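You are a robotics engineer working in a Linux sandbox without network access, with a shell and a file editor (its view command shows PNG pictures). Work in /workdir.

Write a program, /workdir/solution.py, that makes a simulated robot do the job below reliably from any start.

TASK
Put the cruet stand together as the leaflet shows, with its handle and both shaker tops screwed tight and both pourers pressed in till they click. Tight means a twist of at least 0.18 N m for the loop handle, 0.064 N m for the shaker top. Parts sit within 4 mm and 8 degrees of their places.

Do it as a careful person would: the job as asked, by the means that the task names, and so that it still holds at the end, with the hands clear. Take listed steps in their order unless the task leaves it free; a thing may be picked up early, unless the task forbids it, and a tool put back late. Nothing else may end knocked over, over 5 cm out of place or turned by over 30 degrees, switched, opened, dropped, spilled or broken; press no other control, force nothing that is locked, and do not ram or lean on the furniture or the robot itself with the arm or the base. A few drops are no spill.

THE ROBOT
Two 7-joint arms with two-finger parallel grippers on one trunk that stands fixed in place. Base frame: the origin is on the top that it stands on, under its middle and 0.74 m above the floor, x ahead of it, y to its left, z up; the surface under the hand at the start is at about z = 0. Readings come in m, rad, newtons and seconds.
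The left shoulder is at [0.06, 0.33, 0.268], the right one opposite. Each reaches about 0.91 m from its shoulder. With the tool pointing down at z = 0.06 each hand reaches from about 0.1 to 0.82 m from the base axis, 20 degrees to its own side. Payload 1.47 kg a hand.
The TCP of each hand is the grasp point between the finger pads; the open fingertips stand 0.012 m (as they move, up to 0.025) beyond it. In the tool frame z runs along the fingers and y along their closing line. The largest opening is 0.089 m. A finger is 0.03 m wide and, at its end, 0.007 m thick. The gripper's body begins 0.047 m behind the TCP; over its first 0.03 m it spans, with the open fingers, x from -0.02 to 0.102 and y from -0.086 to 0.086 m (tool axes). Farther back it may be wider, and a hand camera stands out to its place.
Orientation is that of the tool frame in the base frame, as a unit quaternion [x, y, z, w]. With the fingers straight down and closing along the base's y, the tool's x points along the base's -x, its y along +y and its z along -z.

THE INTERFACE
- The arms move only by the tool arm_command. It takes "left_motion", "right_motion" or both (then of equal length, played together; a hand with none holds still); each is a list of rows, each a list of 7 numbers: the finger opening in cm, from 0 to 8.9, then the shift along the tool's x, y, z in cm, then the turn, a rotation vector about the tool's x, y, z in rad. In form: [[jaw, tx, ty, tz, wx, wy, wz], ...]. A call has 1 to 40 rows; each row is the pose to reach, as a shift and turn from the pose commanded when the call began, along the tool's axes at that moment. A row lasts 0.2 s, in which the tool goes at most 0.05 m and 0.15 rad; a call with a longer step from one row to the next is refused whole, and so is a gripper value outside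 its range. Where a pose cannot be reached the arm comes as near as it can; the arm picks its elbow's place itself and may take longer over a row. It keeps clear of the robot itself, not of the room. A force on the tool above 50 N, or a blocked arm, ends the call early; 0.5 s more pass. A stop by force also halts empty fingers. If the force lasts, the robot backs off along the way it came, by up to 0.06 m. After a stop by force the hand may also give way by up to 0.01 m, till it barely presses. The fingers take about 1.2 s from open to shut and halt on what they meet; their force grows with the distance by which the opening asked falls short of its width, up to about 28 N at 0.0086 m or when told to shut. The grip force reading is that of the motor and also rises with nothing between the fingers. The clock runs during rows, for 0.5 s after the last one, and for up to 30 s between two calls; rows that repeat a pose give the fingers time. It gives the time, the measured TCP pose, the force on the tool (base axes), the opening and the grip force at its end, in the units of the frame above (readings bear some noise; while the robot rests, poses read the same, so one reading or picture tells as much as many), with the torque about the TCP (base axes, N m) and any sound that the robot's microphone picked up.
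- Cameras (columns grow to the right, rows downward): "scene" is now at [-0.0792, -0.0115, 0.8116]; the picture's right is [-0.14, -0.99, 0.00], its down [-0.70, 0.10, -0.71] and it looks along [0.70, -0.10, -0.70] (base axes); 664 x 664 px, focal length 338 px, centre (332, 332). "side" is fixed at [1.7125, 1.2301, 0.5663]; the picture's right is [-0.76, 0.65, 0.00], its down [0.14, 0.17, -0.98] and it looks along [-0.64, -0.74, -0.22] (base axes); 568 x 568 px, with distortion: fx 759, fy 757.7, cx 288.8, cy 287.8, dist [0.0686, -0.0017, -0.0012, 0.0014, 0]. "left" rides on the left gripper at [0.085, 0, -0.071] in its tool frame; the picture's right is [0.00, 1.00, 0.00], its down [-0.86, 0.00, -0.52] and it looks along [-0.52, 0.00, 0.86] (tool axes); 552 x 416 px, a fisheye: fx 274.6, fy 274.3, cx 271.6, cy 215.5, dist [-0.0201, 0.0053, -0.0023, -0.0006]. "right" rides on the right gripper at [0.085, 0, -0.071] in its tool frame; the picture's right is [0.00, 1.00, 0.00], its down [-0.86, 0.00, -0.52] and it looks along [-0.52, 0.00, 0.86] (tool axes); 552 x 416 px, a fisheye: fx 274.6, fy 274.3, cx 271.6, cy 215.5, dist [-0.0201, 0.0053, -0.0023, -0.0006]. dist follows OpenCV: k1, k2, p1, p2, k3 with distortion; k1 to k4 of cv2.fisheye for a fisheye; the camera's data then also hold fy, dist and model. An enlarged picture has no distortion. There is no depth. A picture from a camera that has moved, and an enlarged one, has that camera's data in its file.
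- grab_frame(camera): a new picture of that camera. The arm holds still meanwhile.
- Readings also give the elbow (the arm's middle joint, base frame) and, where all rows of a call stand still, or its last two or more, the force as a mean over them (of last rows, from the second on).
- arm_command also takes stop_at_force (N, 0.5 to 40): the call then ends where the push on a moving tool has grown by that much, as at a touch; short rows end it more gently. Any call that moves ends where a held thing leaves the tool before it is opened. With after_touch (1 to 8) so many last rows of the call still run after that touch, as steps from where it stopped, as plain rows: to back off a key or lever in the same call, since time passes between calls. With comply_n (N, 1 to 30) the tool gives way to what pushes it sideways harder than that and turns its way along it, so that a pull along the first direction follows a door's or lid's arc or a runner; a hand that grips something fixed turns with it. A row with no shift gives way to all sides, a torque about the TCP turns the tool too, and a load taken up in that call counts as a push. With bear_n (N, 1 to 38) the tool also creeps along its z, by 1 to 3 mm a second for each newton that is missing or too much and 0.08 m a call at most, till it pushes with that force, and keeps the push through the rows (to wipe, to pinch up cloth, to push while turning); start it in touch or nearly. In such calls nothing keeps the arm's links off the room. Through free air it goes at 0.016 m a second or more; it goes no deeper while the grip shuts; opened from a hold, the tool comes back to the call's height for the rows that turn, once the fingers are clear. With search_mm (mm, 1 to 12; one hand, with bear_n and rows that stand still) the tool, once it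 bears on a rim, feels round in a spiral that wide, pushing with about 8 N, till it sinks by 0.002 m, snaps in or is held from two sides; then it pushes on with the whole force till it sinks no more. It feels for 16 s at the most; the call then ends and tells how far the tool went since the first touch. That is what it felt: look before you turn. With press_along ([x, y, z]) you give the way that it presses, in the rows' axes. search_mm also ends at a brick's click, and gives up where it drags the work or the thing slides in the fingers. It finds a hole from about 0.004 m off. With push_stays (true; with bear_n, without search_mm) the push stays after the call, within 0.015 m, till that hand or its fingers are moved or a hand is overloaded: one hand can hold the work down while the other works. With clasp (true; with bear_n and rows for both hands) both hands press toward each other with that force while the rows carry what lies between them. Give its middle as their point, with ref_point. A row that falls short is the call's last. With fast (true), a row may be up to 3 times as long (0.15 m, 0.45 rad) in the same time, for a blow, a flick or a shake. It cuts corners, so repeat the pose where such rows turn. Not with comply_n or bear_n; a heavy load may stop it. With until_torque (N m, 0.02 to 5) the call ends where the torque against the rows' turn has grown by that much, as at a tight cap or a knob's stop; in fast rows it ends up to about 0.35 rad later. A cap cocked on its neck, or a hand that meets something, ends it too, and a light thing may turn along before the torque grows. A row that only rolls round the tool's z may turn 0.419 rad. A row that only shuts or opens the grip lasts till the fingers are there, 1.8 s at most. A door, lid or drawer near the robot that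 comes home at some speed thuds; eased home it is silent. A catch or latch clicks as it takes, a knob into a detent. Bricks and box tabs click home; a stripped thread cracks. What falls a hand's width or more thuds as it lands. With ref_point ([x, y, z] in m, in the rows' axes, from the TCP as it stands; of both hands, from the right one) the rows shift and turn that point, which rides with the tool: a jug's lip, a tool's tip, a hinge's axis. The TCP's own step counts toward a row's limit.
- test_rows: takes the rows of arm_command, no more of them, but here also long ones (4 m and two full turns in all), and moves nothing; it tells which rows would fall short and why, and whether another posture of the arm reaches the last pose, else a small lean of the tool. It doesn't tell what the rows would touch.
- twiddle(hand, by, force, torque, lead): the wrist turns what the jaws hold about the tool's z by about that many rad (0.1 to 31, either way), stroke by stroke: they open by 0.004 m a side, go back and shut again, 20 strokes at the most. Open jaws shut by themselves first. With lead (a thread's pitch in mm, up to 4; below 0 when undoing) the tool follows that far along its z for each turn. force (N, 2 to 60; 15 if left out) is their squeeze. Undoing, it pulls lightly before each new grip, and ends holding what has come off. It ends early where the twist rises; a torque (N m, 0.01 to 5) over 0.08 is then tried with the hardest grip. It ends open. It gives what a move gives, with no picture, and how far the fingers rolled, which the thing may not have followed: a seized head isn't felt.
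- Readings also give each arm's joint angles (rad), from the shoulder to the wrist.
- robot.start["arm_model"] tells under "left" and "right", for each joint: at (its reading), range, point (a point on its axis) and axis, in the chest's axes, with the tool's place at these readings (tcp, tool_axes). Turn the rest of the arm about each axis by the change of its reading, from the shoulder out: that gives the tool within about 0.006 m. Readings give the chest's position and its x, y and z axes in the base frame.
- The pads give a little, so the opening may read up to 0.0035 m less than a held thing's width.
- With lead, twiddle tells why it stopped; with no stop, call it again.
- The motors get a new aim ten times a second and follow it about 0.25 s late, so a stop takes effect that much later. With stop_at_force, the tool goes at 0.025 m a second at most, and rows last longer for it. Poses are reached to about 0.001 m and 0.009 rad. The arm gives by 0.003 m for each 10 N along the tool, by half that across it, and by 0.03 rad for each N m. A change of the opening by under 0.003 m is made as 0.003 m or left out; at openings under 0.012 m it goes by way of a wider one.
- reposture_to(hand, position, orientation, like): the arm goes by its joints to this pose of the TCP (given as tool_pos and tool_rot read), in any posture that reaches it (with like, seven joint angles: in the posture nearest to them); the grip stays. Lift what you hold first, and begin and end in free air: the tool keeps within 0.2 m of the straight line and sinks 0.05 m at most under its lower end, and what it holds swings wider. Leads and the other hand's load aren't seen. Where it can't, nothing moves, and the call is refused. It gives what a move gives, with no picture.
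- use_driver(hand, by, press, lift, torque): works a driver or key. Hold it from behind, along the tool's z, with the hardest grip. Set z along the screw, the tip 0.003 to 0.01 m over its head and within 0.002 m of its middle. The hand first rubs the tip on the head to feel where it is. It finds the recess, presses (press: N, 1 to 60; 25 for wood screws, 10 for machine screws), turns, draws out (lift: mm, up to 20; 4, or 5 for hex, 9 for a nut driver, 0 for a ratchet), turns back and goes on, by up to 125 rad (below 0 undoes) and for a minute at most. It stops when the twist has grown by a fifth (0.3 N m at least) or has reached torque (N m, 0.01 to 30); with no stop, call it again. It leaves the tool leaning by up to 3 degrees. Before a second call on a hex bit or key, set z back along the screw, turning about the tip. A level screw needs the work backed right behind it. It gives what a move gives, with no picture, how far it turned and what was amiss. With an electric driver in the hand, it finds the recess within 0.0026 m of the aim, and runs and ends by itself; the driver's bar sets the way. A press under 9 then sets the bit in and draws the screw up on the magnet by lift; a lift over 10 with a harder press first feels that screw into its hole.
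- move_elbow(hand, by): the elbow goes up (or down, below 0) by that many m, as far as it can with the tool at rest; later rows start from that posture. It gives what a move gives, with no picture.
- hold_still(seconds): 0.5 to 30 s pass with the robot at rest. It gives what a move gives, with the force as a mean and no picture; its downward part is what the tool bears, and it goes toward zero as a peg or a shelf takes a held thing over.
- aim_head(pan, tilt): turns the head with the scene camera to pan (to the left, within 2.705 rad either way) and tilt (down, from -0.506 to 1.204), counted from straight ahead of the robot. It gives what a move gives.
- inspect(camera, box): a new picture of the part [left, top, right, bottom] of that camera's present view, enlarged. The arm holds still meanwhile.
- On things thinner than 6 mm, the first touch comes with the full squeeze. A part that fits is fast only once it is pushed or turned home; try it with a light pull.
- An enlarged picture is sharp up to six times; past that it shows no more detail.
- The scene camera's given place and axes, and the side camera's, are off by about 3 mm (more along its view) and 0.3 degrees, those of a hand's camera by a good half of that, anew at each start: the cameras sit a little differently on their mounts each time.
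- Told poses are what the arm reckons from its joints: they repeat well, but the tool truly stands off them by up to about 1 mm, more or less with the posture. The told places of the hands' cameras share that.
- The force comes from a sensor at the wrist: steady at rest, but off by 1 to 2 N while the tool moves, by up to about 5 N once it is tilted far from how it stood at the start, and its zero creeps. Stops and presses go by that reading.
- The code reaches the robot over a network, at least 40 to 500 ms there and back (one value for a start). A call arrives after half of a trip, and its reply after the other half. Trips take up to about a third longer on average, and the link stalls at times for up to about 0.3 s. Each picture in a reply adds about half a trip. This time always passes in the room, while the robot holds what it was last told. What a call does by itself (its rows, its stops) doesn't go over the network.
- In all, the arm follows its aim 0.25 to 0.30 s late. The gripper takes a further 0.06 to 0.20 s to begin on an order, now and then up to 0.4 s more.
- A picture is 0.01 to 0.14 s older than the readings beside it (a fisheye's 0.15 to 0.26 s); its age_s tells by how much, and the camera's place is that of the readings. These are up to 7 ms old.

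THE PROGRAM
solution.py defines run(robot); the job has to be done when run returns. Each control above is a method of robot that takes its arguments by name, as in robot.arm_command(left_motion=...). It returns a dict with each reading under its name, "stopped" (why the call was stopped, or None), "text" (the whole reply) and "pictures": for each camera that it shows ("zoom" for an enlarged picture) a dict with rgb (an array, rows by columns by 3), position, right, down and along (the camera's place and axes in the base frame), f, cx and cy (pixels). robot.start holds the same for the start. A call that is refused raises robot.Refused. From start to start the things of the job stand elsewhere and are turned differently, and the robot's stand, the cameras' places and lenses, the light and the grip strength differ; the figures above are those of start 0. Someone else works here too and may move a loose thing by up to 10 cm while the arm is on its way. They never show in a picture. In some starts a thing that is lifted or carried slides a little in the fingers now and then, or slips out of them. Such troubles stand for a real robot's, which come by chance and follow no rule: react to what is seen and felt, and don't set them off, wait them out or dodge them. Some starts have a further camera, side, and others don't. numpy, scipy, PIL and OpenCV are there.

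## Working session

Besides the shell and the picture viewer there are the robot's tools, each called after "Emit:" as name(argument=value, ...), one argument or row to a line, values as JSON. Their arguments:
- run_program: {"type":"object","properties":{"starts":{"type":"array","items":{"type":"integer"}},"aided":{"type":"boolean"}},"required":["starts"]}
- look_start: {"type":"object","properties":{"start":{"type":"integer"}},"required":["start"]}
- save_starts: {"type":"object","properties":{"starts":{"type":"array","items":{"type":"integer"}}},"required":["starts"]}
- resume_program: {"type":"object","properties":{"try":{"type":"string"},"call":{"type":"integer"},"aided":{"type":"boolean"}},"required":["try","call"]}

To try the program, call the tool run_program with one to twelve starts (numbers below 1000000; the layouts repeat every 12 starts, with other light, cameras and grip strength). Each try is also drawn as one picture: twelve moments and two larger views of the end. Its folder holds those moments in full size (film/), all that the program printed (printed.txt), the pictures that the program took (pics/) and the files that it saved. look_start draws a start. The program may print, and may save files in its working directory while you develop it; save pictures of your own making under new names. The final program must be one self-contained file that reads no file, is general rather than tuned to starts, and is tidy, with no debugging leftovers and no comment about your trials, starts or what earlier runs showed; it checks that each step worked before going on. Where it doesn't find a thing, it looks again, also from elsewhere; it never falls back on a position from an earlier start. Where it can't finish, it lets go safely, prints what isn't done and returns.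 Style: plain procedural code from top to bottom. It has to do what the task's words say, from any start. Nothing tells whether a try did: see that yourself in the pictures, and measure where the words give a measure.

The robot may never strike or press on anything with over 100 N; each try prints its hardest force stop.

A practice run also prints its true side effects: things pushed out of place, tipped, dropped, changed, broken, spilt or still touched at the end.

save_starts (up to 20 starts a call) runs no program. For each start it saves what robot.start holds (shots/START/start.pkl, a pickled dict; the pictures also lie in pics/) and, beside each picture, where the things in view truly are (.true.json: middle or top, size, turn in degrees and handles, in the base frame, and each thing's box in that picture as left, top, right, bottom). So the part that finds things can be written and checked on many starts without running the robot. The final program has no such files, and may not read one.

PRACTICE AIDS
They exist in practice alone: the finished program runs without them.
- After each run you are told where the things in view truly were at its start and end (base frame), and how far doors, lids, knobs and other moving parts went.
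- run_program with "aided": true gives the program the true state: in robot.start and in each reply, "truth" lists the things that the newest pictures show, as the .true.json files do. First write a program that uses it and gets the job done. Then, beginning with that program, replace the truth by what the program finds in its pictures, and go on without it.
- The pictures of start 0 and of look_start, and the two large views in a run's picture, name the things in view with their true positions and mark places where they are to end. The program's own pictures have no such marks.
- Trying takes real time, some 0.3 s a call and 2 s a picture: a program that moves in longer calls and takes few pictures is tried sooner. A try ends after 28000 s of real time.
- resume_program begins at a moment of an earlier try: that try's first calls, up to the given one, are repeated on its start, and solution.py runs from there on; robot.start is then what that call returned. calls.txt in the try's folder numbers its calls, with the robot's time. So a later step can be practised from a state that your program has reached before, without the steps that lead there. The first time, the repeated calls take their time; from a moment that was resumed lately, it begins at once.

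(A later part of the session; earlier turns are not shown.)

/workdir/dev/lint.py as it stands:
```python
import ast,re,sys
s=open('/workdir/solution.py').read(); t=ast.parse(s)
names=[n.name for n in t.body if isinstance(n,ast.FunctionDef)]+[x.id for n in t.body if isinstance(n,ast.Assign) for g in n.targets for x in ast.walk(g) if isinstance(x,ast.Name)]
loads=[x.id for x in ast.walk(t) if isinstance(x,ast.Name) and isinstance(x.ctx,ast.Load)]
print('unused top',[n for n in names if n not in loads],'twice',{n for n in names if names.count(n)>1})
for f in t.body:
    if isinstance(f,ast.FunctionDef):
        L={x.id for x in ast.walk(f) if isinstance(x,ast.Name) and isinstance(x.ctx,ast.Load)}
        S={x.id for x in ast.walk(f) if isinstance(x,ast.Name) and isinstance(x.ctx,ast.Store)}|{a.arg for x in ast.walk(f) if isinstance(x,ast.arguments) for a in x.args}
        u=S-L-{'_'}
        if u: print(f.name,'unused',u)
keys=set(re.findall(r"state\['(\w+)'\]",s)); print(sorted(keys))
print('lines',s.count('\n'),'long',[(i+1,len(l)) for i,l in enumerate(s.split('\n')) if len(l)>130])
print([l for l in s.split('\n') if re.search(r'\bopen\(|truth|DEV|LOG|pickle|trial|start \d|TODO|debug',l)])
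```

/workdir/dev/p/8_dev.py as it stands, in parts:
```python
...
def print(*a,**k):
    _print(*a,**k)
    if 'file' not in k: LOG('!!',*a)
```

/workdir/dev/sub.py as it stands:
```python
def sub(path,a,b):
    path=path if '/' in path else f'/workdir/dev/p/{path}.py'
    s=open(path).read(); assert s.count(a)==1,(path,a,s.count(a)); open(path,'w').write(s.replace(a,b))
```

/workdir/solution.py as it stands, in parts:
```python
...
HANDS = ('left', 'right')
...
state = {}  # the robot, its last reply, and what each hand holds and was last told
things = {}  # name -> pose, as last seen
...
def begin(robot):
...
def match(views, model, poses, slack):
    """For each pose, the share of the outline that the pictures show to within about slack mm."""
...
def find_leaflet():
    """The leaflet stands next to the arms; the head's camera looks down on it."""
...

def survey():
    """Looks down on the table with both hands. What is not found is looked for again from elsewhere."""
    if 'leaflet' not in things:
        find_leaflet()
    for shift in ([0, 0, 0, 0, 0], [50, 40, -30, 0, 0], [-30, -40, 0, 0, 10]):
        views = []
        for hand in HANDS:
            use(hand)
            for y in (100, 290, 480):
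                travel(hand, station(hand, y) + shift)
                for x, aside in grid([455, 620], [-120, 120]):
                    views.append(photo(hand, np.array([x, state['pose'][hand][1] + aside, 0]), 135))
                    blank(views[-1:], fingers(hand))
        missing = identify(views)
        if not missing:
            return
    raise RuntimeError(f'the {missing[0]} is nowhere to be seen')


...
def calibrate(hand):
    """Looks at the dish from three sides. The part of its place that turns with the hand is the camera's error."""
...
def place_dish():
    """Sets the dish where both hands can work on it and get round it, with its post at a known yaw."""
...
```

```bash
cd /workdir; cat dev/build.sh; cat dev/p/9_exp.py; python3 - <<'E'
exec(open('/workdir/dev/sub.py').read())
sub('5_find','''def survey():
    """Looks down on the table with both hands. What is not found is looked for again from elsewhere."""
    if 'leaflet' not in things:
        find_leaflet()
    for shift in ([0, 0, 0, 0, 0], [50, 40, -30, 0, 0], [-30, -40, 0, 0, 10]):
''','''def survey(first):
    """Looks down on the table with both hands, from the given one of three places. What is not found is sought from the next."""
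    if 'leaflet' not in things:
        find_leaflet()
    for shift in np.roll([[0, 0, 0, 0, 0], [50, 40, -30, 0, 0], [-30, -40, 0, 0, 10]], -first, axis=0):
''')
sub('7_run','survey()','survey(mishaps // 3)')
E
cat > dev/p/9_exp.py <<'E'


def run(robot):
    begin(robot)
    for first in (1, 2):
        things.clear(); LOG('== first', first); survey(first)
    place_dish()
    _c = globals()['climb']; count = [0]
    def bad(rate, pose, moves, size, least=0.05):
        p, r = _c(rate, pose, moves, size, least)
        if sys._getframe(1).f_code.co_name == 'calibrate':
            count[0] += 1; LOG('   VIEW', R1(p), round(r, 2))
            if count[0] == 3: p = p + [3, 2, -4, 0, 0]
        return p, r
    globals()['climb'] = bad
    for hand in HANDS:
        keep = state['lens'][hand]['eye'].copy()
        count[0] = 0; calibrate(hand); LOG('   CAL late', hand, R1(state['lens'][hand]['eye'] - keep), count)
        state['lens'][hand]['eye'] = keep.copy()
        count[0] = 10; calibrate(hand); LOG('   CAL first', hand, R1(state['lens'][hand]['eye'] - keep), count)
E
bash dev/build.sh; python3 dev/lint.py; cp solution.py /tmp/clean.py; bash dev/build.sh 8_dev 9_exp; tail -3 solution.py
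```

```text
cd /workdir; cat dev/p/1_head.py dev/p/2_arm.py dev/p/3_move.py dev/p/4_see.py dev/p/5_find.py dev/p/6_task.py dev/p/7_run.py > solution.py
for f in "$@"; do cat dev/p/$f.py >> solution.py; done; python3 -m py_compile solution.py

# ---- practice: blocked turns of the stand
_move=move
def move(hand,goal,*a,**k):
    if sys._getframe(1).f_code.co_name=='turn_stand' and 'until_torque' in k and DEV.get('block'):
        DEV['block']=False; half=(state['pose'][hand]+goal)/2; _move(hand,half,*a,**k); _move(hand,raised(half,-9.5),step=3); goal=raised(goal,-9.5)
    return _move(hand,goal,*a,**k)
def blocked(by):
    if DEV.get('done',{}).get(len(DEV.setdefault('seq',[]))): return
    n=len(DEV['seq']); DEV.setdefault('done',{})[n]=True; DEV['block']=True
    try: turn_stand(hand_at_stand(),by)
    except RuntimeError as e: print('blocked:',e)
    DEV['seq'].append(by); look(hand_at_stand(),'handle')
STEPS[5:]=[('b',blocked,40),STEPS[5],STEPS[6],STEPS[7],('b',blocked,40),('b',blocked,-40),('b',blocked,60)]
unused top [] twice set()
['aim', 'cloth', 'doubts', 'failed', 'fallen', 'held', 'jaw', 'lens', 'loose', 'model', 'opening', 'pose', 'reply', 'rest', 'robot', 'site', 'snapped', 'sunk', 'turned']
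lines 1656 long []
[]
        count[0] = 0; calibrate(hand); LOG('   CAL late', hand, R1(state['lens'][hand]['eye'] - keep), count)
        state['lens'][hand]['eye'] = keep.copy()
        count[0] = 10; calibrate(hand); LOG('   CAL first', hand, R1(state['lens'][hand]['eye'] - keep), count)
```

Emit:
run_program(
  starts=[182,164,150,181],
  aided=true,
)

```text
start 182: the program ran to its end; ended at 288 s after 155 calls; force stops 0; side effects: none; picture: runs/079_start182/film.png
truly, at the start (base frame, m): cruet stand dish middle [0.638, -0.126, 0.044], turned -172.0 degrees; ring carrier middle [0.466, -0.446, 0.038], turned 86.0 degrees; oil cruet middle [0.624, -0.401, 0.059], turned 86.0 degrees; vinegar cruet middle [0.447, 0.105, 0.059], turned 90.0 degrees; salt shaker middle [0.547, 0.105, 0.035], turned 90.0 degrees; pepper shaker middle [0.619, -0.481, 0.035], turned 86.0 degrees; toothpick holder middle [0.637, 0.1, 0.038], turned 90.0 degrees; loop handle middle [0.554, -0.552, 0.052], turned 86.0 degrees; pourer middle [0.598, 0.222, 0.016], turned -60.0 degrees; pourer middle [0.594, 0.294, 0.017], turned -76.0 degrees; shaker top middle [0.491, 0.182, 0.013], turned -74.0 degrees; shaker top middle [0.505, 0.341, 0.009], turned 60.0 degrees; cruet leaflet middle [0.223, -0.061, 0.133], turned 90.0 degrees; right cruet tray middle [0.547, 0.175, 0.008], turned 90.0 degrees; red staff t-shirt middle [0.513, 0.487, 0.044], its own corners (two of the hem, then the upper outer ends) [[0.521, 0.392, 0.005], [0.494, 0.497, 0.002], [0.642, 0.406, 0.012], [0.453, 0.417, 0.001]], the middle of its top edge [0.545, 0.597, 0.005], 12% lying open
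truly, at the end (base frame, m): cruet stand dish middle [0.499, -0.101, 0.044], turned -169.0 degrees; ring carrier middle [0.466, -0.446, 0.038], turned 86.0 degrees; oil cruet middle [0.624, -0.401, 0.059], turned 86.0 degrees; vinegar cruet middle [0.447, 0.105, 0.059], turned 90.0 degrees; salt shaker middle [0.547, 0.105, 0.035], turned 90.0 degrees; pepper shaker middle [0.619, -0.481, 0.035], turned 86.0 degrees; toothpick holder middle [0.637, 0.1, 0.038], turned 90.0 degrees; loop handle middle [0.554, -0.552, 0.052], turned 86.0 degrees; pourer middle [0.598, 0.222, 0.016], turned -60.0 degrees; pourer middle [0.594, 0.294, 0.017], turned -76.0 degrees; shaker top middle [0.491, 0.182, 0.013], turned -74.0 degrees; shaker top middle [0.505, 0.341, 0.009], turned 60.0 degrees; cruet leaflet middle [0.223, -0.061, 0.133], turned 90.0 degrees; red staff t-shirt middle [0.513, 0.487, 0.044], its own corners (two of the hem, then the upper outer ends) [[0.521, 0.392, 0.005], [0.494, 0.497, 0.002], [0.642, 0.406, 0.012], [0.453, 0.417, 0.001]], the middle of its top edge [0.545, 0.597, 0.005], 12% lying open; right cruet tray middle [0.547, 0.175, 0.008], turned 90.0 degrees; left cruet tray middle [0.519, -0.469, 0.01], turned 86.0 degrees

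start 164: the program crashed; ended at 152 s after 90 calls; force stops 0; side effects: cruet dish is still touched; picture: runs/079_start164/film.png
truly, at the start (base frame, m): cruet stand dish middle [0.613, -0.135, 0.044], turned 176.0 degrees; ring carrier middle [0.492, -0.409, 0.038], turned 91.0 degrees; oil cruet middle [0.646, -0.353, 0.059], turned 91.0 degrees; vinegar cruet middle [0.447, 0.105, 0.059], turned 90.0 degrees; salt shaker middle [0.547, 0.105, 0.035], turned 90.0 degrees; pepper shaker middle [0.647, -0.433, 0.035], turned 91.0 degrees; toothpick holder middle [0.637, 0.1, 0.038], turned 90.0 degrees; loop handle middle [0.588, -0.508, 0.052], turned 91.0 degrees; pourer middle [0.629, 0.316, 0.015], turned 66.0 degrees; pourer middle [0.481, 0.153, 0.016], turned 159.0 degrees; shaker top middle [0.584, 0.162, 0.013], turned 5.0 degrees; shaker top middle [0.553, 0.342, 0.009], turned 46.0 degrees; right cruet tray middle [0.547, 0.175, 0.008], turned 90.0 degrees; cruet leaflet middle [0.223, -0.028, 0.133], turned 100.0 degrees; red staff t-shirt middle [0.512, 0.487, 0.044], its own corners (two of the hem, then the upper outer ends) [[0.521, 0.393, 0.005], [0.493, 0.497, 0.002], [0.642, 0.406, 0.012], [0.453, 0.417, 0.001]], the middle of its top edge [0.545, 0.598, 0.005], 12% lying open
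truly, at the end (base frame, m): cruet stand dish middle [0.615, -0.135, 0.044], turned 180.0 degrees; ring carrier middle [0.492, -0.409, 0.038], turned 91.0 degrees; oil cruet middle [0.646, -0.353, 0.059], turned 91.0 degrees; vinegar cruet middle [0.447, 0.105, 0.059], turned 90.0 degrees; salt shaker middle [0.547, 0.105, 0.035], turned 90.0 degrees; pepper shaker middle [0.647, -0.433, 0.035], turned 91.0 degrees; toothpick holder middle [0.637, 0.1, 0.038], turned 90.0 degrees; loop handle middle [0.588, -0.508, 0.052], turned 91.0 degrees; pourer middle [0.629, 0.316, 0.015], turned 66.0 degrees; pourer middle [0.481, 0.153, 0.016], turned 159.0 degrees; shaker top middle [0.584, 0.162, 0.013], turned 5.0 degrees; shaker top middle [0.553, 0.342, 0.009], turned 46.0 degrees; red staff t-shirt middle [0.512, 0.487, 0.044], its own corners (two of the hem, then the upper outer ends) [[0.521, 0.393, 0.005], [0.493, 0.497, 0.002], [0.642, 0.406, 0.012], [0.453, 0.417, 0.001]], the middle of its top edge [0.545, 0.598, 0.005], 12% lying open; left cruet tray middle [0.547, -0.429, 0.01], turned 91.0 degrees; right cruet tray middle [0.547, 0.175, 0.008], turned 90.0 degrees; cruet leaflet middle [0.223, -0.028, 0.133], turned 100.0 degrees
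Traceback (most recent call last):
  File "solution.py", line 1760, in run
    place_dish()
    ~~~~~~~~~~^^
  File "solution.py", line 1474, in place_dish
    travel(hand, raised(goal, SLIDE['dish'] + 4))
    ~~~~~~^^^^^^^^^^^^^^^^^^^^^^^^^^^^^^^^^^^^^^^
  File "solution.py", line 532, in travel
    raise RuntimeError(f'the {state["held"][hand]["name"]} has slipped down in the fingers')
RuntimeError: the dish has slipped down in the fingers

start 150: the program ran to its end; ended at 356 s after 176 calls; force stops 0; side effects: none; picture: runs/079_start150/film.png
truly, at the start (base frame, m): cruet stand dish middle [0.563, -0.037, 0.044], turned 49.0 degrees; ring carrier middle [0.437, -0.322, 0.038], turned 81.0 degrees; oil cruet middle [0.598, -0.293, 0.059], turned 81.0 degrees; vinegar cruet middle [0.39, 0.263, 0.059], turned 89.0 degrees; salt shaker middle [0.49, 0.261, 0.035], turned 89.0 degrees; pepper shaker middle [0.585, -0.371, 0.035], turned 81.0 degrees; toothpick holder middle [0.579, 0.254, 0.038], turned 89.0 degrees; loop handle middle [0.514, -0.436, 0.052], turned 81.0 degrees; pourer middle [0.446, 0.473, 0.015], turned 97.0 degrees; pourer middle [0.391, 0.329, 0.016], turned -118.0 degrees; shaker top middle [0.607, 0.337, 0.013], turned -64.0 degrees; shaker top middle [0.481, 0.35, 0.013], turned 137.0 degrees; cruet leaflet middle [0.169, 0.002, 0.133], turned 87.0 degrees; right cruet tray middle [0.491, 0.331, 0.008], turned 89.0 degrees; left cruet tray middle [0.487, -0.35, 0.01], turned 81.0 degrees
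truly, at the end (base frame, m): cruet stand dish middle [0.501, 0.01, 0.044], turned 10.0 degrees; ring carrier middle [0.437, -0.322, 0.038], turned 81.0 degrees; oil cruet middle [0.598, -0.293, 0.059], turned 81.0 degrees; vinegar cruet middle [0.39, 0.263, 0.059], turned 89.0 degrees; salt shaker middle [0.49, 0.261, 0.035], turned 89.0 degrees; pepper shaker middle [0.585, -0.371, 0.035], turned 81.0 degrees; toothpick holder middle [0.579, 0.254, 0.038], turned 89.0 degrees; loop handle middle [0.514, -0.436, 0.052], turned 81.0 degrees; pourer middle [0.446, 0.473, 0.015], turned 97.0 degrees; pourer middle [0.391, 0.329, 0.016], turned -118.0 degrees; shaker top middle [0.607, 0.337, 0.013], turned -64.0 degrees; shaker top middle [0.481, 0.35, 0.013], turned 137.0 degrees; cruet leaflet middle [0.169, 0.002, 0.133], turned 87.0 degrees; red staff t-shirt middle [0.463, 0.637, 0.044], its own corners (two of the hem, then the upper outer ends) [[0.472, 0.542, 0.005], [0.444, 0.647, 0.002], [0.592, 0.556, 0.012], [0.403, 0.567, 0.001]], the middle of its top edge [0.495, 0.748, 0.005], 12% lying open; right cruet tray middle [0.491, 0.331, 0.008], turned 89.0 degrees; left cruet tray middle [0.487, -0.35, 0.01], turned 81.0 degrees

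start 181: the program ran to its end; ended at 279 s after 156 calls; force stops 0; side effects: none; picture: runs/079_start181/film.png
truly, at the start (base frame, m): cruet stand dish middle [0.516, 0.138, 0.044], turned 177.0 degrees; ring carrier middle [0.425, -0.17, 0.038], turned 99.0 degrees; oil cruet middle [0.569, -0.092, 0.059], turned 99.0 degrees; vinegar cruet middle [0.411, 0.348, 0.059], turned 90.0 degrees; salt shaker middle [0.511, 0.349, 0.035], turned 90.0 degrees; pepper shaker middle [0.581, -0.171, 0.035], turned 99.0 degrees; toothpick holder middle [0.601, 0.344, 0.038], turned 90.0 degrees; loop handle middle [0.533, -0.254, 0.052], turned 99.0 degrees; pourer middle [0.417, 0.42, 0.016], turned 71.0 degrees; pourer middle [0.606, 0.579, 0.012], turned 175.0 degrees; shaker top middle [0.495, 0.446, 0.013], turned 137.0 degrees; shaker top middle [0.565, 0.394, 0.013], turned 75.0 degrees; cruet leaflet middle [0.169, 0.005, 0.133], turned 89.0 degrees; left cruet tray middle [0.482, -0.181, 0.01], turned 99.0 degrees; right cruet tray middle [0.511, 0.419, 0.008], turned 90.0 degrees
truly, at the end (base frame, m): cruet stand dish middle [0.499, 0.1, 0.044], turned -170.0 degrees; ring carrier middle [0.425, -0.17, 0.038], turned 99.0 degrees; oil cruet middle [0.569, -0.092, 0.059], turned 99.0 degrees; vinegar cruet middle [0.411, 0.348, 0.059], turned 90.0 degrees; salt shaker middle [0.511, 0.349, 0.035], turned 90.0 degrees; pepper shaker middle [0.581, -0.171, 0.035], turned 99.0 degrees; toothpick holder middle [0.601, 0.344, 0.038], turned 90.0 degrees; loop handle middle [0.533, -0.254, 0.052], turned 99.0 degrees; pourer middle [0.417, 0.42, 0.016], turned 71.0 degrees; pourer middle [0.606, 0.579, 0.012], turned 175.0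 degrees; shaker top middle [0.495, 0.446, 0.013], turned 137.0 degrees; shaker top middle [0.565, 0.394, 0.013], turned 75.0 degrees; left cruet tray middle [0.482, -0.181, 0.01], turned 99.0 degrees; cruet leaflet middle [0.169, 0.005, 0.133], turned 89.0 degrees; right cruet tray middle [0.511, 0.419, 0.008], turned 90.0 degrees; red staff t-shirt middle [0.463, 0.737, 0.044], its own corners (two of the hem, then the upper outer ends) [[0.472, 0.642, 0.005], [0.444, 0.747, 0.002], [0.592, 0.656, 0.012], [0.403, 0.667, 0.001]], the middle of its top edge [0.495, 0.848, 0.005], 12% lying open
```

```bash
cd /workdir; cp /tmp/clean.py solution.py; for s in 182 164 150 181; do echo "--- $s"; python3 - $s <<'E'
import sys,re,numpy as np
L=open(f'/workdir/runs/079_start{sys.argv[1]}/log.txt').read().split('\n')
for l in L:
    if 'SURVEY' in l or 'CAL' in l or '== first' in l or l.startswith('!!'): print(l)
    m=re.match(r'\s{7}(\S+(?: \d)?) \[.*\] ERR (\[.*?\])',l)
    if m and np.linalg.norm(eval(m.group(2))[:2])>5: print(l)
    m=re.match(r'\s+search (.*) ([\d.]+)$',l)
    if m and float(m.group(2))<0.45: print(l)
E
done
```

```text
--- 182
== first 1
      search holder 0.44
   SURVEY s001 missing [] 99 s
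== first 2
      search holder 0.41
   SURVEY s002 missing [] 117 s
   CAL late left [-1.0, -0.0, 2.5] [6]
   CAL first left [-1.1, 0.1, 2.6] [13]
   CAL late right [-0.7, -1.7, 1.6] [6]
   CAL first right [-0.6, -1.6, 1.7] [13]
--- 164
== first 1
   SURVEY s001 missing [] 99 s
== first 2
   SURVEY s002 missing [] 86 s
--- 150
== first 1
      search holder 0.39
      search pourer 2 0.39
   SURVEY s001 missing [] 95 s
       top 2 [612.8, 336.5, 4.0, 0.0, 0.0] ERR [5.8, -0.5, 0.0] true yaw -64 tilt 0
       holder [584.8, 252.5, 4.0, 0.0, 0.0] ERR [5.8, -1.5, 0.0] true yaw 89 tilt 0
== first 2
   SURVEY s002 missing [] 111 s
       top 2 [612.5, 336.8, 4.0, 0.0, 0.0] ERR [5.5, -0.2, 0.0] true yaw -64 tilt 0
       holder [584.2, 252.8, 4.0, 0.0, 0.0] ERR [5.2, -1.2, 0.0] true yaw 89 tilt 0
   CAL late left [-4.2, -0.8, 1.3] [6]
   CAL first left [-4.3, -0.9, 1.3] [13]
   CAL late right [-1.0, 1.2, 3.8] [6]
   CAL first right [-1.3, 1.1, 3.7] [13]
--- 181
== first 1
   SURVEY s001 missing [] 98 s
== first 2
   SURVEY s002 missing [] 80 s
   CAL late left [-0.1, -2.0, -3.1] [6]
   CAL first left [-0.1, -1.6, -3.0] [13]
   CAL late right [2.6, -0.0, -1.5] [6]
   CAL first right [2.5, 0.0, -1.5] [13]
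```

```bash
cd /workdir; bash dev/build.sh; python3 dev/lint.py | tail -2; cmp solution.py /tmp/clean.py && cp solution.py dev/sol_080.py; diff dev/sol_078.py solution.py
```

```text
lines 1656 long []
[]
975,976c975,976
< def survey():
<     """Looks down on the table with both hands. What is not found is looked for again from elsewhere."""
---
> def survey(first):
>     """Looks down on the table with both hands, from the given one of three places. What is not found is sought from the next."""
979c979
<     for shift in ([0, 0, 0, 0, 0], [50, 40, -30, 0, 0], [-30, -40, 0, 0, 10]):
---
>     for shift in np.roll([[0, 0, 0, 0, 0], [50, 40, -30, 0, 0], [-30, -40, 0, 0, 10]], -first, axis=0):
1028c1028
<     """Looks at the dish from three sides. The part of its place that turns with the hand is the camera's error."""
---
>     """Looks at the dish until three views agree. The part of its place that turns with the hand is the camera's error."""
1030,1031c1030,1031
<     terms, places = [], []
<     for yaw in middle_yaw(hand, things['dish']) + np.array([-110, 0, 110]):
---
>     model, terms, places = edges('dish'), [], []
>     for yaw in middle_yaw(hand, things['dish']) + np.array([-110, 0, 110, -80, 30, 130]):
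1034,1041c1034,1044
<         pose, _ = climb(lambda poses, step: match(views, edges('dish'), poses, step), things['dish'], np.eye(5)[:3], 2)
<         places += list(pose[:3])
<         terms += list(np.hstack([np.eye(3)[:, :2], -measured(hand)[1]]))
<     fit = np.linalg.lstsq(terms, places, rcond=None)[0]
<     if np.abs(terms @ fit - places).max() > 1.5:
<         raise RuntimeError('the dish has moved between the pictures')
<     state['lens'][hand]['eye'] += fit[2:]
<     things['dish'][:2] = fit[:2]
---
>         poses = things['dish'] + grid(*[np.arange(-7, 8)] * 3, [0], [0])
>         pose = poses[np.argmax(match(views, model, poses, 0.6))]
>         pose, _ = climb(lambda poses, step: match(views, model, poses, step), pose, np.eye(5)[:3], 0.5)
>         places = places[-6:] + list(pose[:3])
>         terms = terms[-6:] + list(np.hstack([np.eye(3)[:, :2], -measured(hand)[1]]))
>         fit = np.linalg.lstsq(terms, places, rcond=None)[0]
>         if len(places) == 9 and np.abs(terms @ fit - places).max() < 1.5:
>             state['lens'][hand]['eye'] += fit[2:]
>             things['dish'][:2] = fit[:2]
>             return
>     raise RuntimeError('the pictures do not agree on where the dish is')
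1634c1637
<                 survey()
---
>                 survey(mishaps // 3)
```

Emit:
run_program(
  starts=[182,187,188,189,190,191],
)

```text
start 182: the program ran to its end; ended at 1146 s after 641 calls; force stops 0; side effects: none; picture: runs/080_start182/film.png
truly, at the start (base frame, m): cruet stand dish middle [0.638, -0.126, 0.044], turned -172.0 degrees; ring carrier middle [0.466, -0.446, 0.038], turned 86.0 degrees; oil cruet middle [0.624, -0.401, 0.059], turned 86.0 degrees; vinegar cruet middle [0.447, 0.105, 0.059], turned 90.0 degrees; salt shaker middle [0.547, 0.105, 0.035], turned 90.0 degrees; pepper shaker middle [0.619, -0.481, 0.035], turned 86.0 degrees; toothpick holder middle [0.637, 0.1, 0.038], turned 90.0 degrees; loop handle middle [0.554, -0.552, 0.052], turned 86.0 degrees; pourer middle [0.598, 0.222, 0.016], turned -60.0 degrees; pourer middle [0.594, 0.294, 0.017], turned -76.0 degrees; shaker top middle [0.491, 0.182, 0.013], turned -74.0 degrees; shaker top middle [0.505, 0.341, 0.009], turned 60.0 degrees; cruet leaflet middle [0.223, -0.061, 0.133], turned 90.0 degrees; right cruet tray middle [0.547, 0.175, 0.008], turned 90.0 degrees; red staff t-shirt middle [0.513, 0.487, 0.044], its own corners (two of the hem, then the upper outer ends) [[0.521, 0.392, 0.005], [0.494, 0.497, 0.002], [0.642, 0.406, 0.012], [0.453, 0.417, 0.001]], the middle of its top edge [0.545, 0.597, 0.005], 12% lying open
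truly, at the end (base frame, m): cruet stand dish middle [0.502, -0.102, 0.044], turned -131.0 degrees; ring carrier middle [0.496, -0.096, 0.04], turned -131.0 degrees; oil cruet middle [0.548, -0.095, 0.061], turned 105.0 degrees; vinegar cruet middle [0.501, -0.148, 0.061], turned 49.0 degrees; salt shaker middle [0.514, -0.05, 0.037], turned 48.0 degrees; pepper shaker middle [0.452, -0.12, 0.037], turned -92.0 degrees; toothpick holder middle [0.464, -0.068, 0.04], turned 179.0 degrees; loop handle middle [0.502, -0.102, 0.122], turned -128.0 degrees; pourer middle [0.548, -0.095, 0.131], turned 60.0 degrees; pourer middle [0.501, -0.148, 0.131], turned -130.0 degrees; shaker top middle [0.514, -0.05, 0.065], turned 145.0 degrees; shaker top middle [0.452, -0.12, 0.065], turned -77.0 degrees; red staff t-shirt middle [0.513, 0.487, 0.044], its own corners (two of the hem, then the upper outer ends) [[0.521, 0.392, 0.005], [0.494, 0.497, 0.002], [0.642, 0.406, 0.012], [0.453, 0.417, 0.001]], the middle of its top edge [0.545, 0.597, 0.005], 12% lying open; left cruet tray middle [0.519, -0.469, 0.01], turned 86.0 degrees
The cruet stand is together.

start 187: the program ran to its end; ended at 1211 s after 731 calls; force stops 0; side effects: none; picture: runs/080_start187/film.png
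truly, at the start (base frame, m): cruet stand dish middle [0.516, 0.134, 0.044], turned 83.0 degrees; ring carrier middle [0.42, -0.179, 0.038], turned 88.0 degrees; oil cruet middle [0.577, -0.13, 0.059], turned 88.0 degrees; vinegar cruet middle [0.397, 0.355, 0.059], turned 90.0 degrees; salt shaker middle [0.497, 0.355, 0.035], turned 90.0 degrees; pepper shaker middle [0.573, -0.21, 0.035], turned 88.0 degrees; toothpick holder middle [0.587, 0.35, 0.038], turned 90.0 degrees; loop handle middle [0.511, -0.283, 0.052], turned 88.0 degrees; pourer middle [0.411, 0.452, 0.016], turned -83.0 degrees; pourer middle [0.496, 0.588, 0.012], turned 29.0 degrees; shaker top middle [0.535, 0.417, 0.013], turned -179.0 degrees; shaker top middle [0.472, 0.435, 0.013], turned 14.0 degrees; cruet leaflet middle [0.176, -0.006, 0.133], turned 93.0 degrees; right cruet tray middle [0.497, 0.425, 0.008], turned 90.0 degrees; left cruet tray middle [0.474, -0.201, 0.01], turned 88.0 degrees
truly, at the end (base frame, m): cruet stand dish middle [0.502, 0.078, 0.044], turned 38.0 degrees; ring carrier middle [0.508, 0.082, 0.04], turned 129.0 degrees; oil cruet middle [0.501, 0.03, 0.061], turned 137.0 degrees; vinegar cruet middle [0.457, 0.087, 0.061], turned 90.0 degrees; salt shaker middle [0.551, 0.057, 0.037], turned -47.0 degrees; pepper shaker middle [0.494, 0.13, 0.037], turned 163.0 degrees; toothpick holder middle [0.541, 0.109, 0.04], turned 119.0 degrees; loop handle middle [0.502, 0.078, 0.122], turned -47.0 degrees; pourer middle [0.501, 0.03, 0.131], turned -78.0 degrees; pourer middle [0.457, 0.087, 0.131], turned -130.0 degrees; shaker top middle [0.494, 0.13, 0.065], turned -42.0 degrees; shaker top middle [0.551, 0.057, 0.065], turned 117.0 degrees; right cruet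 tray middle [0.497, 0.425, 0.008], turned 90.0 degrees; red staff t-shirt middle [0.463, 0.737, 0.044], its own corners (two of the hem, then the upper outer ends) [[0.472, 0.642, 0.005], [0.444, 0.747, 0.002], [0.592, 0.656, 0.012], [0.403, 0.667, 0.001]], the middle of its top edge [0.495, 0.848, 0.005], 12% lying open; left cruet tray middle [0.474, -0.201, 0.01], turned 88.0 degrees
Mishap: the dish is not where it should be.
Mishap: the oil has slipped out of the fingers.
Mishap: the pourer 1 has slipped out of the fingers.
The cruet stand is together.

start 188: the program ran to its end; ended at 1381 s after 756 calls; force stops 0; side effects: none; picture: runs/080_start188/film.png
truly, at the start (base frame, m): cruet stand dish middle [0.613, -0.135, 0.044], turned 176.0 degrees; ring carrier middle [0.492, -0.409, 0.038], turned 91.0 degrees; oil cruet middle [0.646, -0.353, 0.059], turned 91.0 degrees; vinegar cruet middle [0.447, 0.105, 0.059], turned 90.0 degrees; salt shaker middle [0.547, 0.105, 0.035], turned 90.0 degrees; pepper shaker middle [0.647, -0.433, 0.035], turned 91.0 degrees; toothpick holder middle [0.637, 0.1, 0.038], turned 90.0 degrees; loop handle middle [0.587, -0.508, 0.052], turned 91.0 degrees; pourer middle [0.629, 0.316, 0.015], turned 66.0 degrees; pourer middle [0.481, 0.153, 0.016], turned 159.0 degrees; shaker top middle [0.584, 0.162, 0.013], turned 5.0 degrees; shaker top middle [0.553, 0.342, 0.009], turned 46.0 degrees; cruet leaflet middle [0.223, -0.028, 0.133], turned 100.0 degrees; right cruet tray middle [0.547, 0.175, 0.008], turned 90.0 degrees
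truly, at the end (base frame, m): cruet stand dish middle [0.499, -0.103, 0.044], turned -132.0 degrees; ring carrier middle [0.493, -0.097, 0.04], turned -131.0 degrees; oil cruet middle [0.546, -0.095, 0.061], turned 101.0 degrees; vinegar cruet middle [0.499, -0.149, 0.061], turned 49.0 degrees; salt shaker middle [0.51, -0.05, 0.037], turned 122.0 degrees; pepper shaker middle [0.448, -0.122, 0.037], turned -74.0 degrees; toothpick holder middle [0.461, -0.069, 0.04], turned 169.0 degrees; loop handle middle [0.499, -0.103, 0.122], turned -127.0 degrees; pourer middle [0.499, -0.149, 0.131], turned -137.0 degrees; pourer middle [0.546, -0.095, 0.131], turned 37.0 degrees; shaker top middle [0.448, -0.122, 0.065], turned -81.0 degrees; shaker top middle [0.51, -0.05, 0.065], turned -162.0 degrees; red staff t-shirt middle [0.513, 0.487, 0.044], its own corners (two of the hem, then the upper outer ends) [[0.521, 0.392, 0.005], [0.494, 0.497, 0.002], [0.642, 0.406, 0.012], [0.453, 0.417, 0.001]], the middle of its top edge [0.545, 0.597, 0.005], 12% lying open; left cruet tray middle [0.547, -0.429, 0.01], turned 91.0 degrees
Mishap: the pepper has slipped out of the fingers.
The cruet stand is together.

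start 189: the program ran to its end; ended at 1383 s after 696 calls; force stops 0; side effects: none; picture: runs/080_start189/film.png
truly, at the start (base frame, m): cruet stand dish middle [0.589, -0.125, 0.044], turned -151.0 degrees; ring carrier middle [0.476, -0.408, 0.038], turned 87.0 degrees; oil cruet middle [0.633, -0.362, 0.059], turned 87.0 degrees; vinegar cruet middle [0.463, 0.099, 0.059], turned 90.0 degrees; salt shaker middle [0.563, 0.099, 0.035], turned 90.0 degrees; pepper shaker middle [0.629, -0.442, 0.035], turned 87.0 degrees; toothpick holder middle [0.653, 0.093, 0.038], turned 90.0 degrees; loop handle middle [0.565, -0.513, 0.052], turned 87.0 degrees; pourer middle [0.527, 0.221, 0.016], turned -136.0 degrees; pourer middle [0.449, 0.318, 0.014], turned 109.0 degrees; shaker top middle [0.624, 0.272, 0.013], turned 17.0 degrees; shaker top middle [0.58, 0.18, 0.013], turned 35.0 degrees; cruet leaflet middle [0.231, -0.037, 0.133], turned 98.0 degrees; right cruet tray middle [0.563, 0.169, 0.008], turned 90.0 degrees; red staff t-shirt middle [0.513, 0.487, 0.044], its own corners (two of the hem, then the upper outer ends) [[0.521, 0.392, 0.005], [0.494, 0.497, 0.002], [0.642, 0.406, 0.012], [0.453, 0.417, 0.001]], the middle of its top edge [0.545, 0.597, 0.005], 12% lying open
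truly, at the end (base frame, m): cruet stand dish middle [0.5, -0.1, 0.044], turned -113.0 degrees; ring carrier middle [0.493, -0.097, 0.04], turned -113.0 degrees; oil cruet middle [0.542, -0.079, 0.061], turned 119.0 degrees; vinegar cruet middle [0.514, -0.144, 0.061], turned 68.0 degrees; salt shaker middle [0.495, -0.047, 0.037], turned 115.0 degrees; pepper shaker middle [0.458, -0.132, 0.037], turned -105.0 degrees; toothpick holder middle [0.454, -0.079, 0.04], turned 176.0 degrees; loop handle middle [0.5, -0.1, 0.122], turned -111.0 degrees; pourer middle [0.542, -0.079, 0.131], turned 61.0 degrees; pourer middle [0.514, -0.144, 0.131], turned -88.0 degrees; shaker top middle [0.458, -0.132, 0.065], turned 65.0 degrees; shaker top middle [0.495, -0.047, 0.065], turned -43.0 degrees; red staff t-shirt middle [0.513, 0.487, 0.044], its own corners (two of the hem, then the upper outer ends) [[0.521, 0.392, 0.005], [0.494, 0.497, 0.002], [0.642, 0.406, 0.012], [0.453, 0.417, 0.001]], the middle of its top edge [0.545, 0.597, 0.005], 12% lying open; left cruet tray middle [0.529, -0.431, 0.01], turned 87.0 degrees
Mishap: the oil has slipped out of the fingers.
The cruet stand is together.

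start 190: the program ran to its end; ended at 1368 s after 692 calls; force stops 0; side effects: none; picture: runs/080_start190/film.png
truly, at the start (base frame, m): cruet stand dish middle [0.637, -0.096, 0.044], turned 179.0 degrees; ring carrier middle [0.498, -0.452, 0.038], turned 80.0 degrees; oil cruet middle [0.659, -0.424, 0.059], turned 80.0 degrees; vinegar cruet middle [0.456, 0.109, 0.059], turned 87.0 degrees; salt shaker middle [0.556, 0.105, 0.035], turned 87.0 degrees; pepper shaker middle [0.646, -0.502, 0.035], turned 80.0 degrees; toothpick holder middle [0.646, 0.095, 0.038], turned 87.0 degrees; loop handle middle [0.574, -0.566, 0.052], turned 80.0 degrees; pourer middle [0.459, 0.224, 0.016], turned -68.0 degrees; pourer middle [0.51, 0.162, 0.016], turned 151.0 degrees; shaker top middle [0.583, 0.154, 0.013], turned 40.0 degrees; shaker top middle [0.664, 0.191, 0.013], turned 177.0 degrees; cruet leaflet middle [0.232, -0.117, 0.133], turned 92.0 degrees; right cruet tray middle [0.56, 0.175, 0.008], turned 87.0 degrees; left cruet tray middle [0.548, -0.481, 0.01], turned 80.0 degrees
truly, at the end (base frame, m): cruet stand dish middle [0.504, -0.102, 0.044], turned -131.0 degrees; ring carrier middle [0.498, -0.097, 0.04], turned -131.0 degrees; oil cruet middle [0.55, -0.095, 0.061], turned 99.0 degrees; vinegar cruet middle [0.504, -0.149, 0.061], turned 47.0 degrees; salt shaker middle [0.516, -0.05, 0.037], turned 73.0 degrees; pepper shaker middle [0.452, -0.12, 0.037], turned -47.0 degrees; toothpick holder middle [0.466, -0.069, 0.04], turned -67.0 degrees; loop handle middle [0.504, -0.102, 0.122], turned -128.0 degrees; pourer middle [0.504, -0.149, 0.131], turned -106.0 degrees; pourer middle [0.55, -0.095, 0.131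], turned 36.0 degrees; shaker top middle [0.516, -0.05, 0.065], turned -178.0 degrees; shaker top middle [0.452, -0.12, 0.065], turned 108.0 degrees; red staff t-shirt middle [0.512, 0.487, 0.044], its own corners (two of the hem, then the upper outer ends) [[0.521, 0.393, 0.005], [0.493, 0.497, 0.002], [0.642, 0.406, 0.012], [0.453, 0.417, 0.001]], the middle of its top edge [0.545, 0.598, 0.005], 12% lying open; left cruet tray middle [0.548, -0.481, 0.01], turned 80.0 degrees
The cruet stand is together.

start 191: the program ran to its end; ended at 1239 s after 657 calls; force stops 0; side effects: none; picture: runs/080_start191/film.png
truly, at the start (base frame, m): cruet stand dish middle [0.524, -0.066, 0.044], turned 64.0 degrees; ring carrier middle [0.431, -0.323, 0.038], turned 92.0 degrees; oil cruet middle [0.583, -0.263, 0.059], turned 92.0 degrees; vinegar cruet middle [0.397, 0.255, 0.059], turned 90.0 degrees; salt shaker middle [0.497, 0.255, 0.035], turned 90.0 degrees; pepper shaker middle [0.586, -0.343, 0.035], turned 92.0 degrees; toothpick holder middle [0.587, 0.25, 0.038], turned 90.0 degrees; loop handle middle [0.528, -0.42, 0.052], turned 92.0 degrees; pourer middle [0.514, 0.468, 0.014], turned 93.0 degrees; pourer middle [0.442, 0.425, 0.016], turned -75.0 degrees; shaker top middle [0.478, 0.334, 0.013], turned 153.0 degrees; shaker top middle [0.401, 0.365, 0.013], turned -43.0 degrees; cruet leaflet middle [0.164, 0.015, 0.133], turned 88.0 degrees; right cruet tray middle [0.497, 0.325, 0.008], turned 90.0 degrees; left cruet tray middle [0.486, -0.341, 0.01], turned 92.0 degrees
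truly, at the end (base frame, m): cruet stand dish middle [0.5, 0.007, 0.044], turned 38.0 degrees; ring carrier middle [0.506, 0.012, 0.04], turned 128.0 degrees; oil cruet middle [0.499, -0.04, 0.061], turned 153.0 degrees; vinegar cruet middle [0.455, 0.016, 0.061], turned 99.0 degrees; salt shaker middle [0.548, -0.014, 0.037], turned -30.0 degrees; pepper shaker middle [0.492, 0.059, 0.037], turned 122.0 degrees; toothpick holder middle [0.54, 0.038, 0.04], turned 159.0 degrees; loop handle middle [0.5, 0.007, 0.122], turned 134.0 degrees; pourer middle [0.499, -0.04, 0.131], turned 151.0 degrees; pourer middle [0.455, 0.016, 0.131], turned -143.0 degrees; shaker top middle [0.492, 0.059, 0.065], turned -156.0 degrees; shaker top middle [0.548, -0.014, 0.065], turned 98.0 degrees; red staff t-shirt middle [0.463, 0.637, 0.044], its own corners (two of the hem, then the upper outer ends) [[0.472, 0.542, 0.005], [0.444, 0.647, 0.002], [0.592, 0.556, 0.012], [0.403, 0.567, 0.001]], the middle of its top edge [0.495, 0.748, 0.005], 12% lying open; left cruet tray middle [0.486, -0.341, 0.01], turned 92.0 degrees; right cruet tray middle [0.497, 0.325, 0.008], turned 90.0 degrees
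The cruet stand is together.
```

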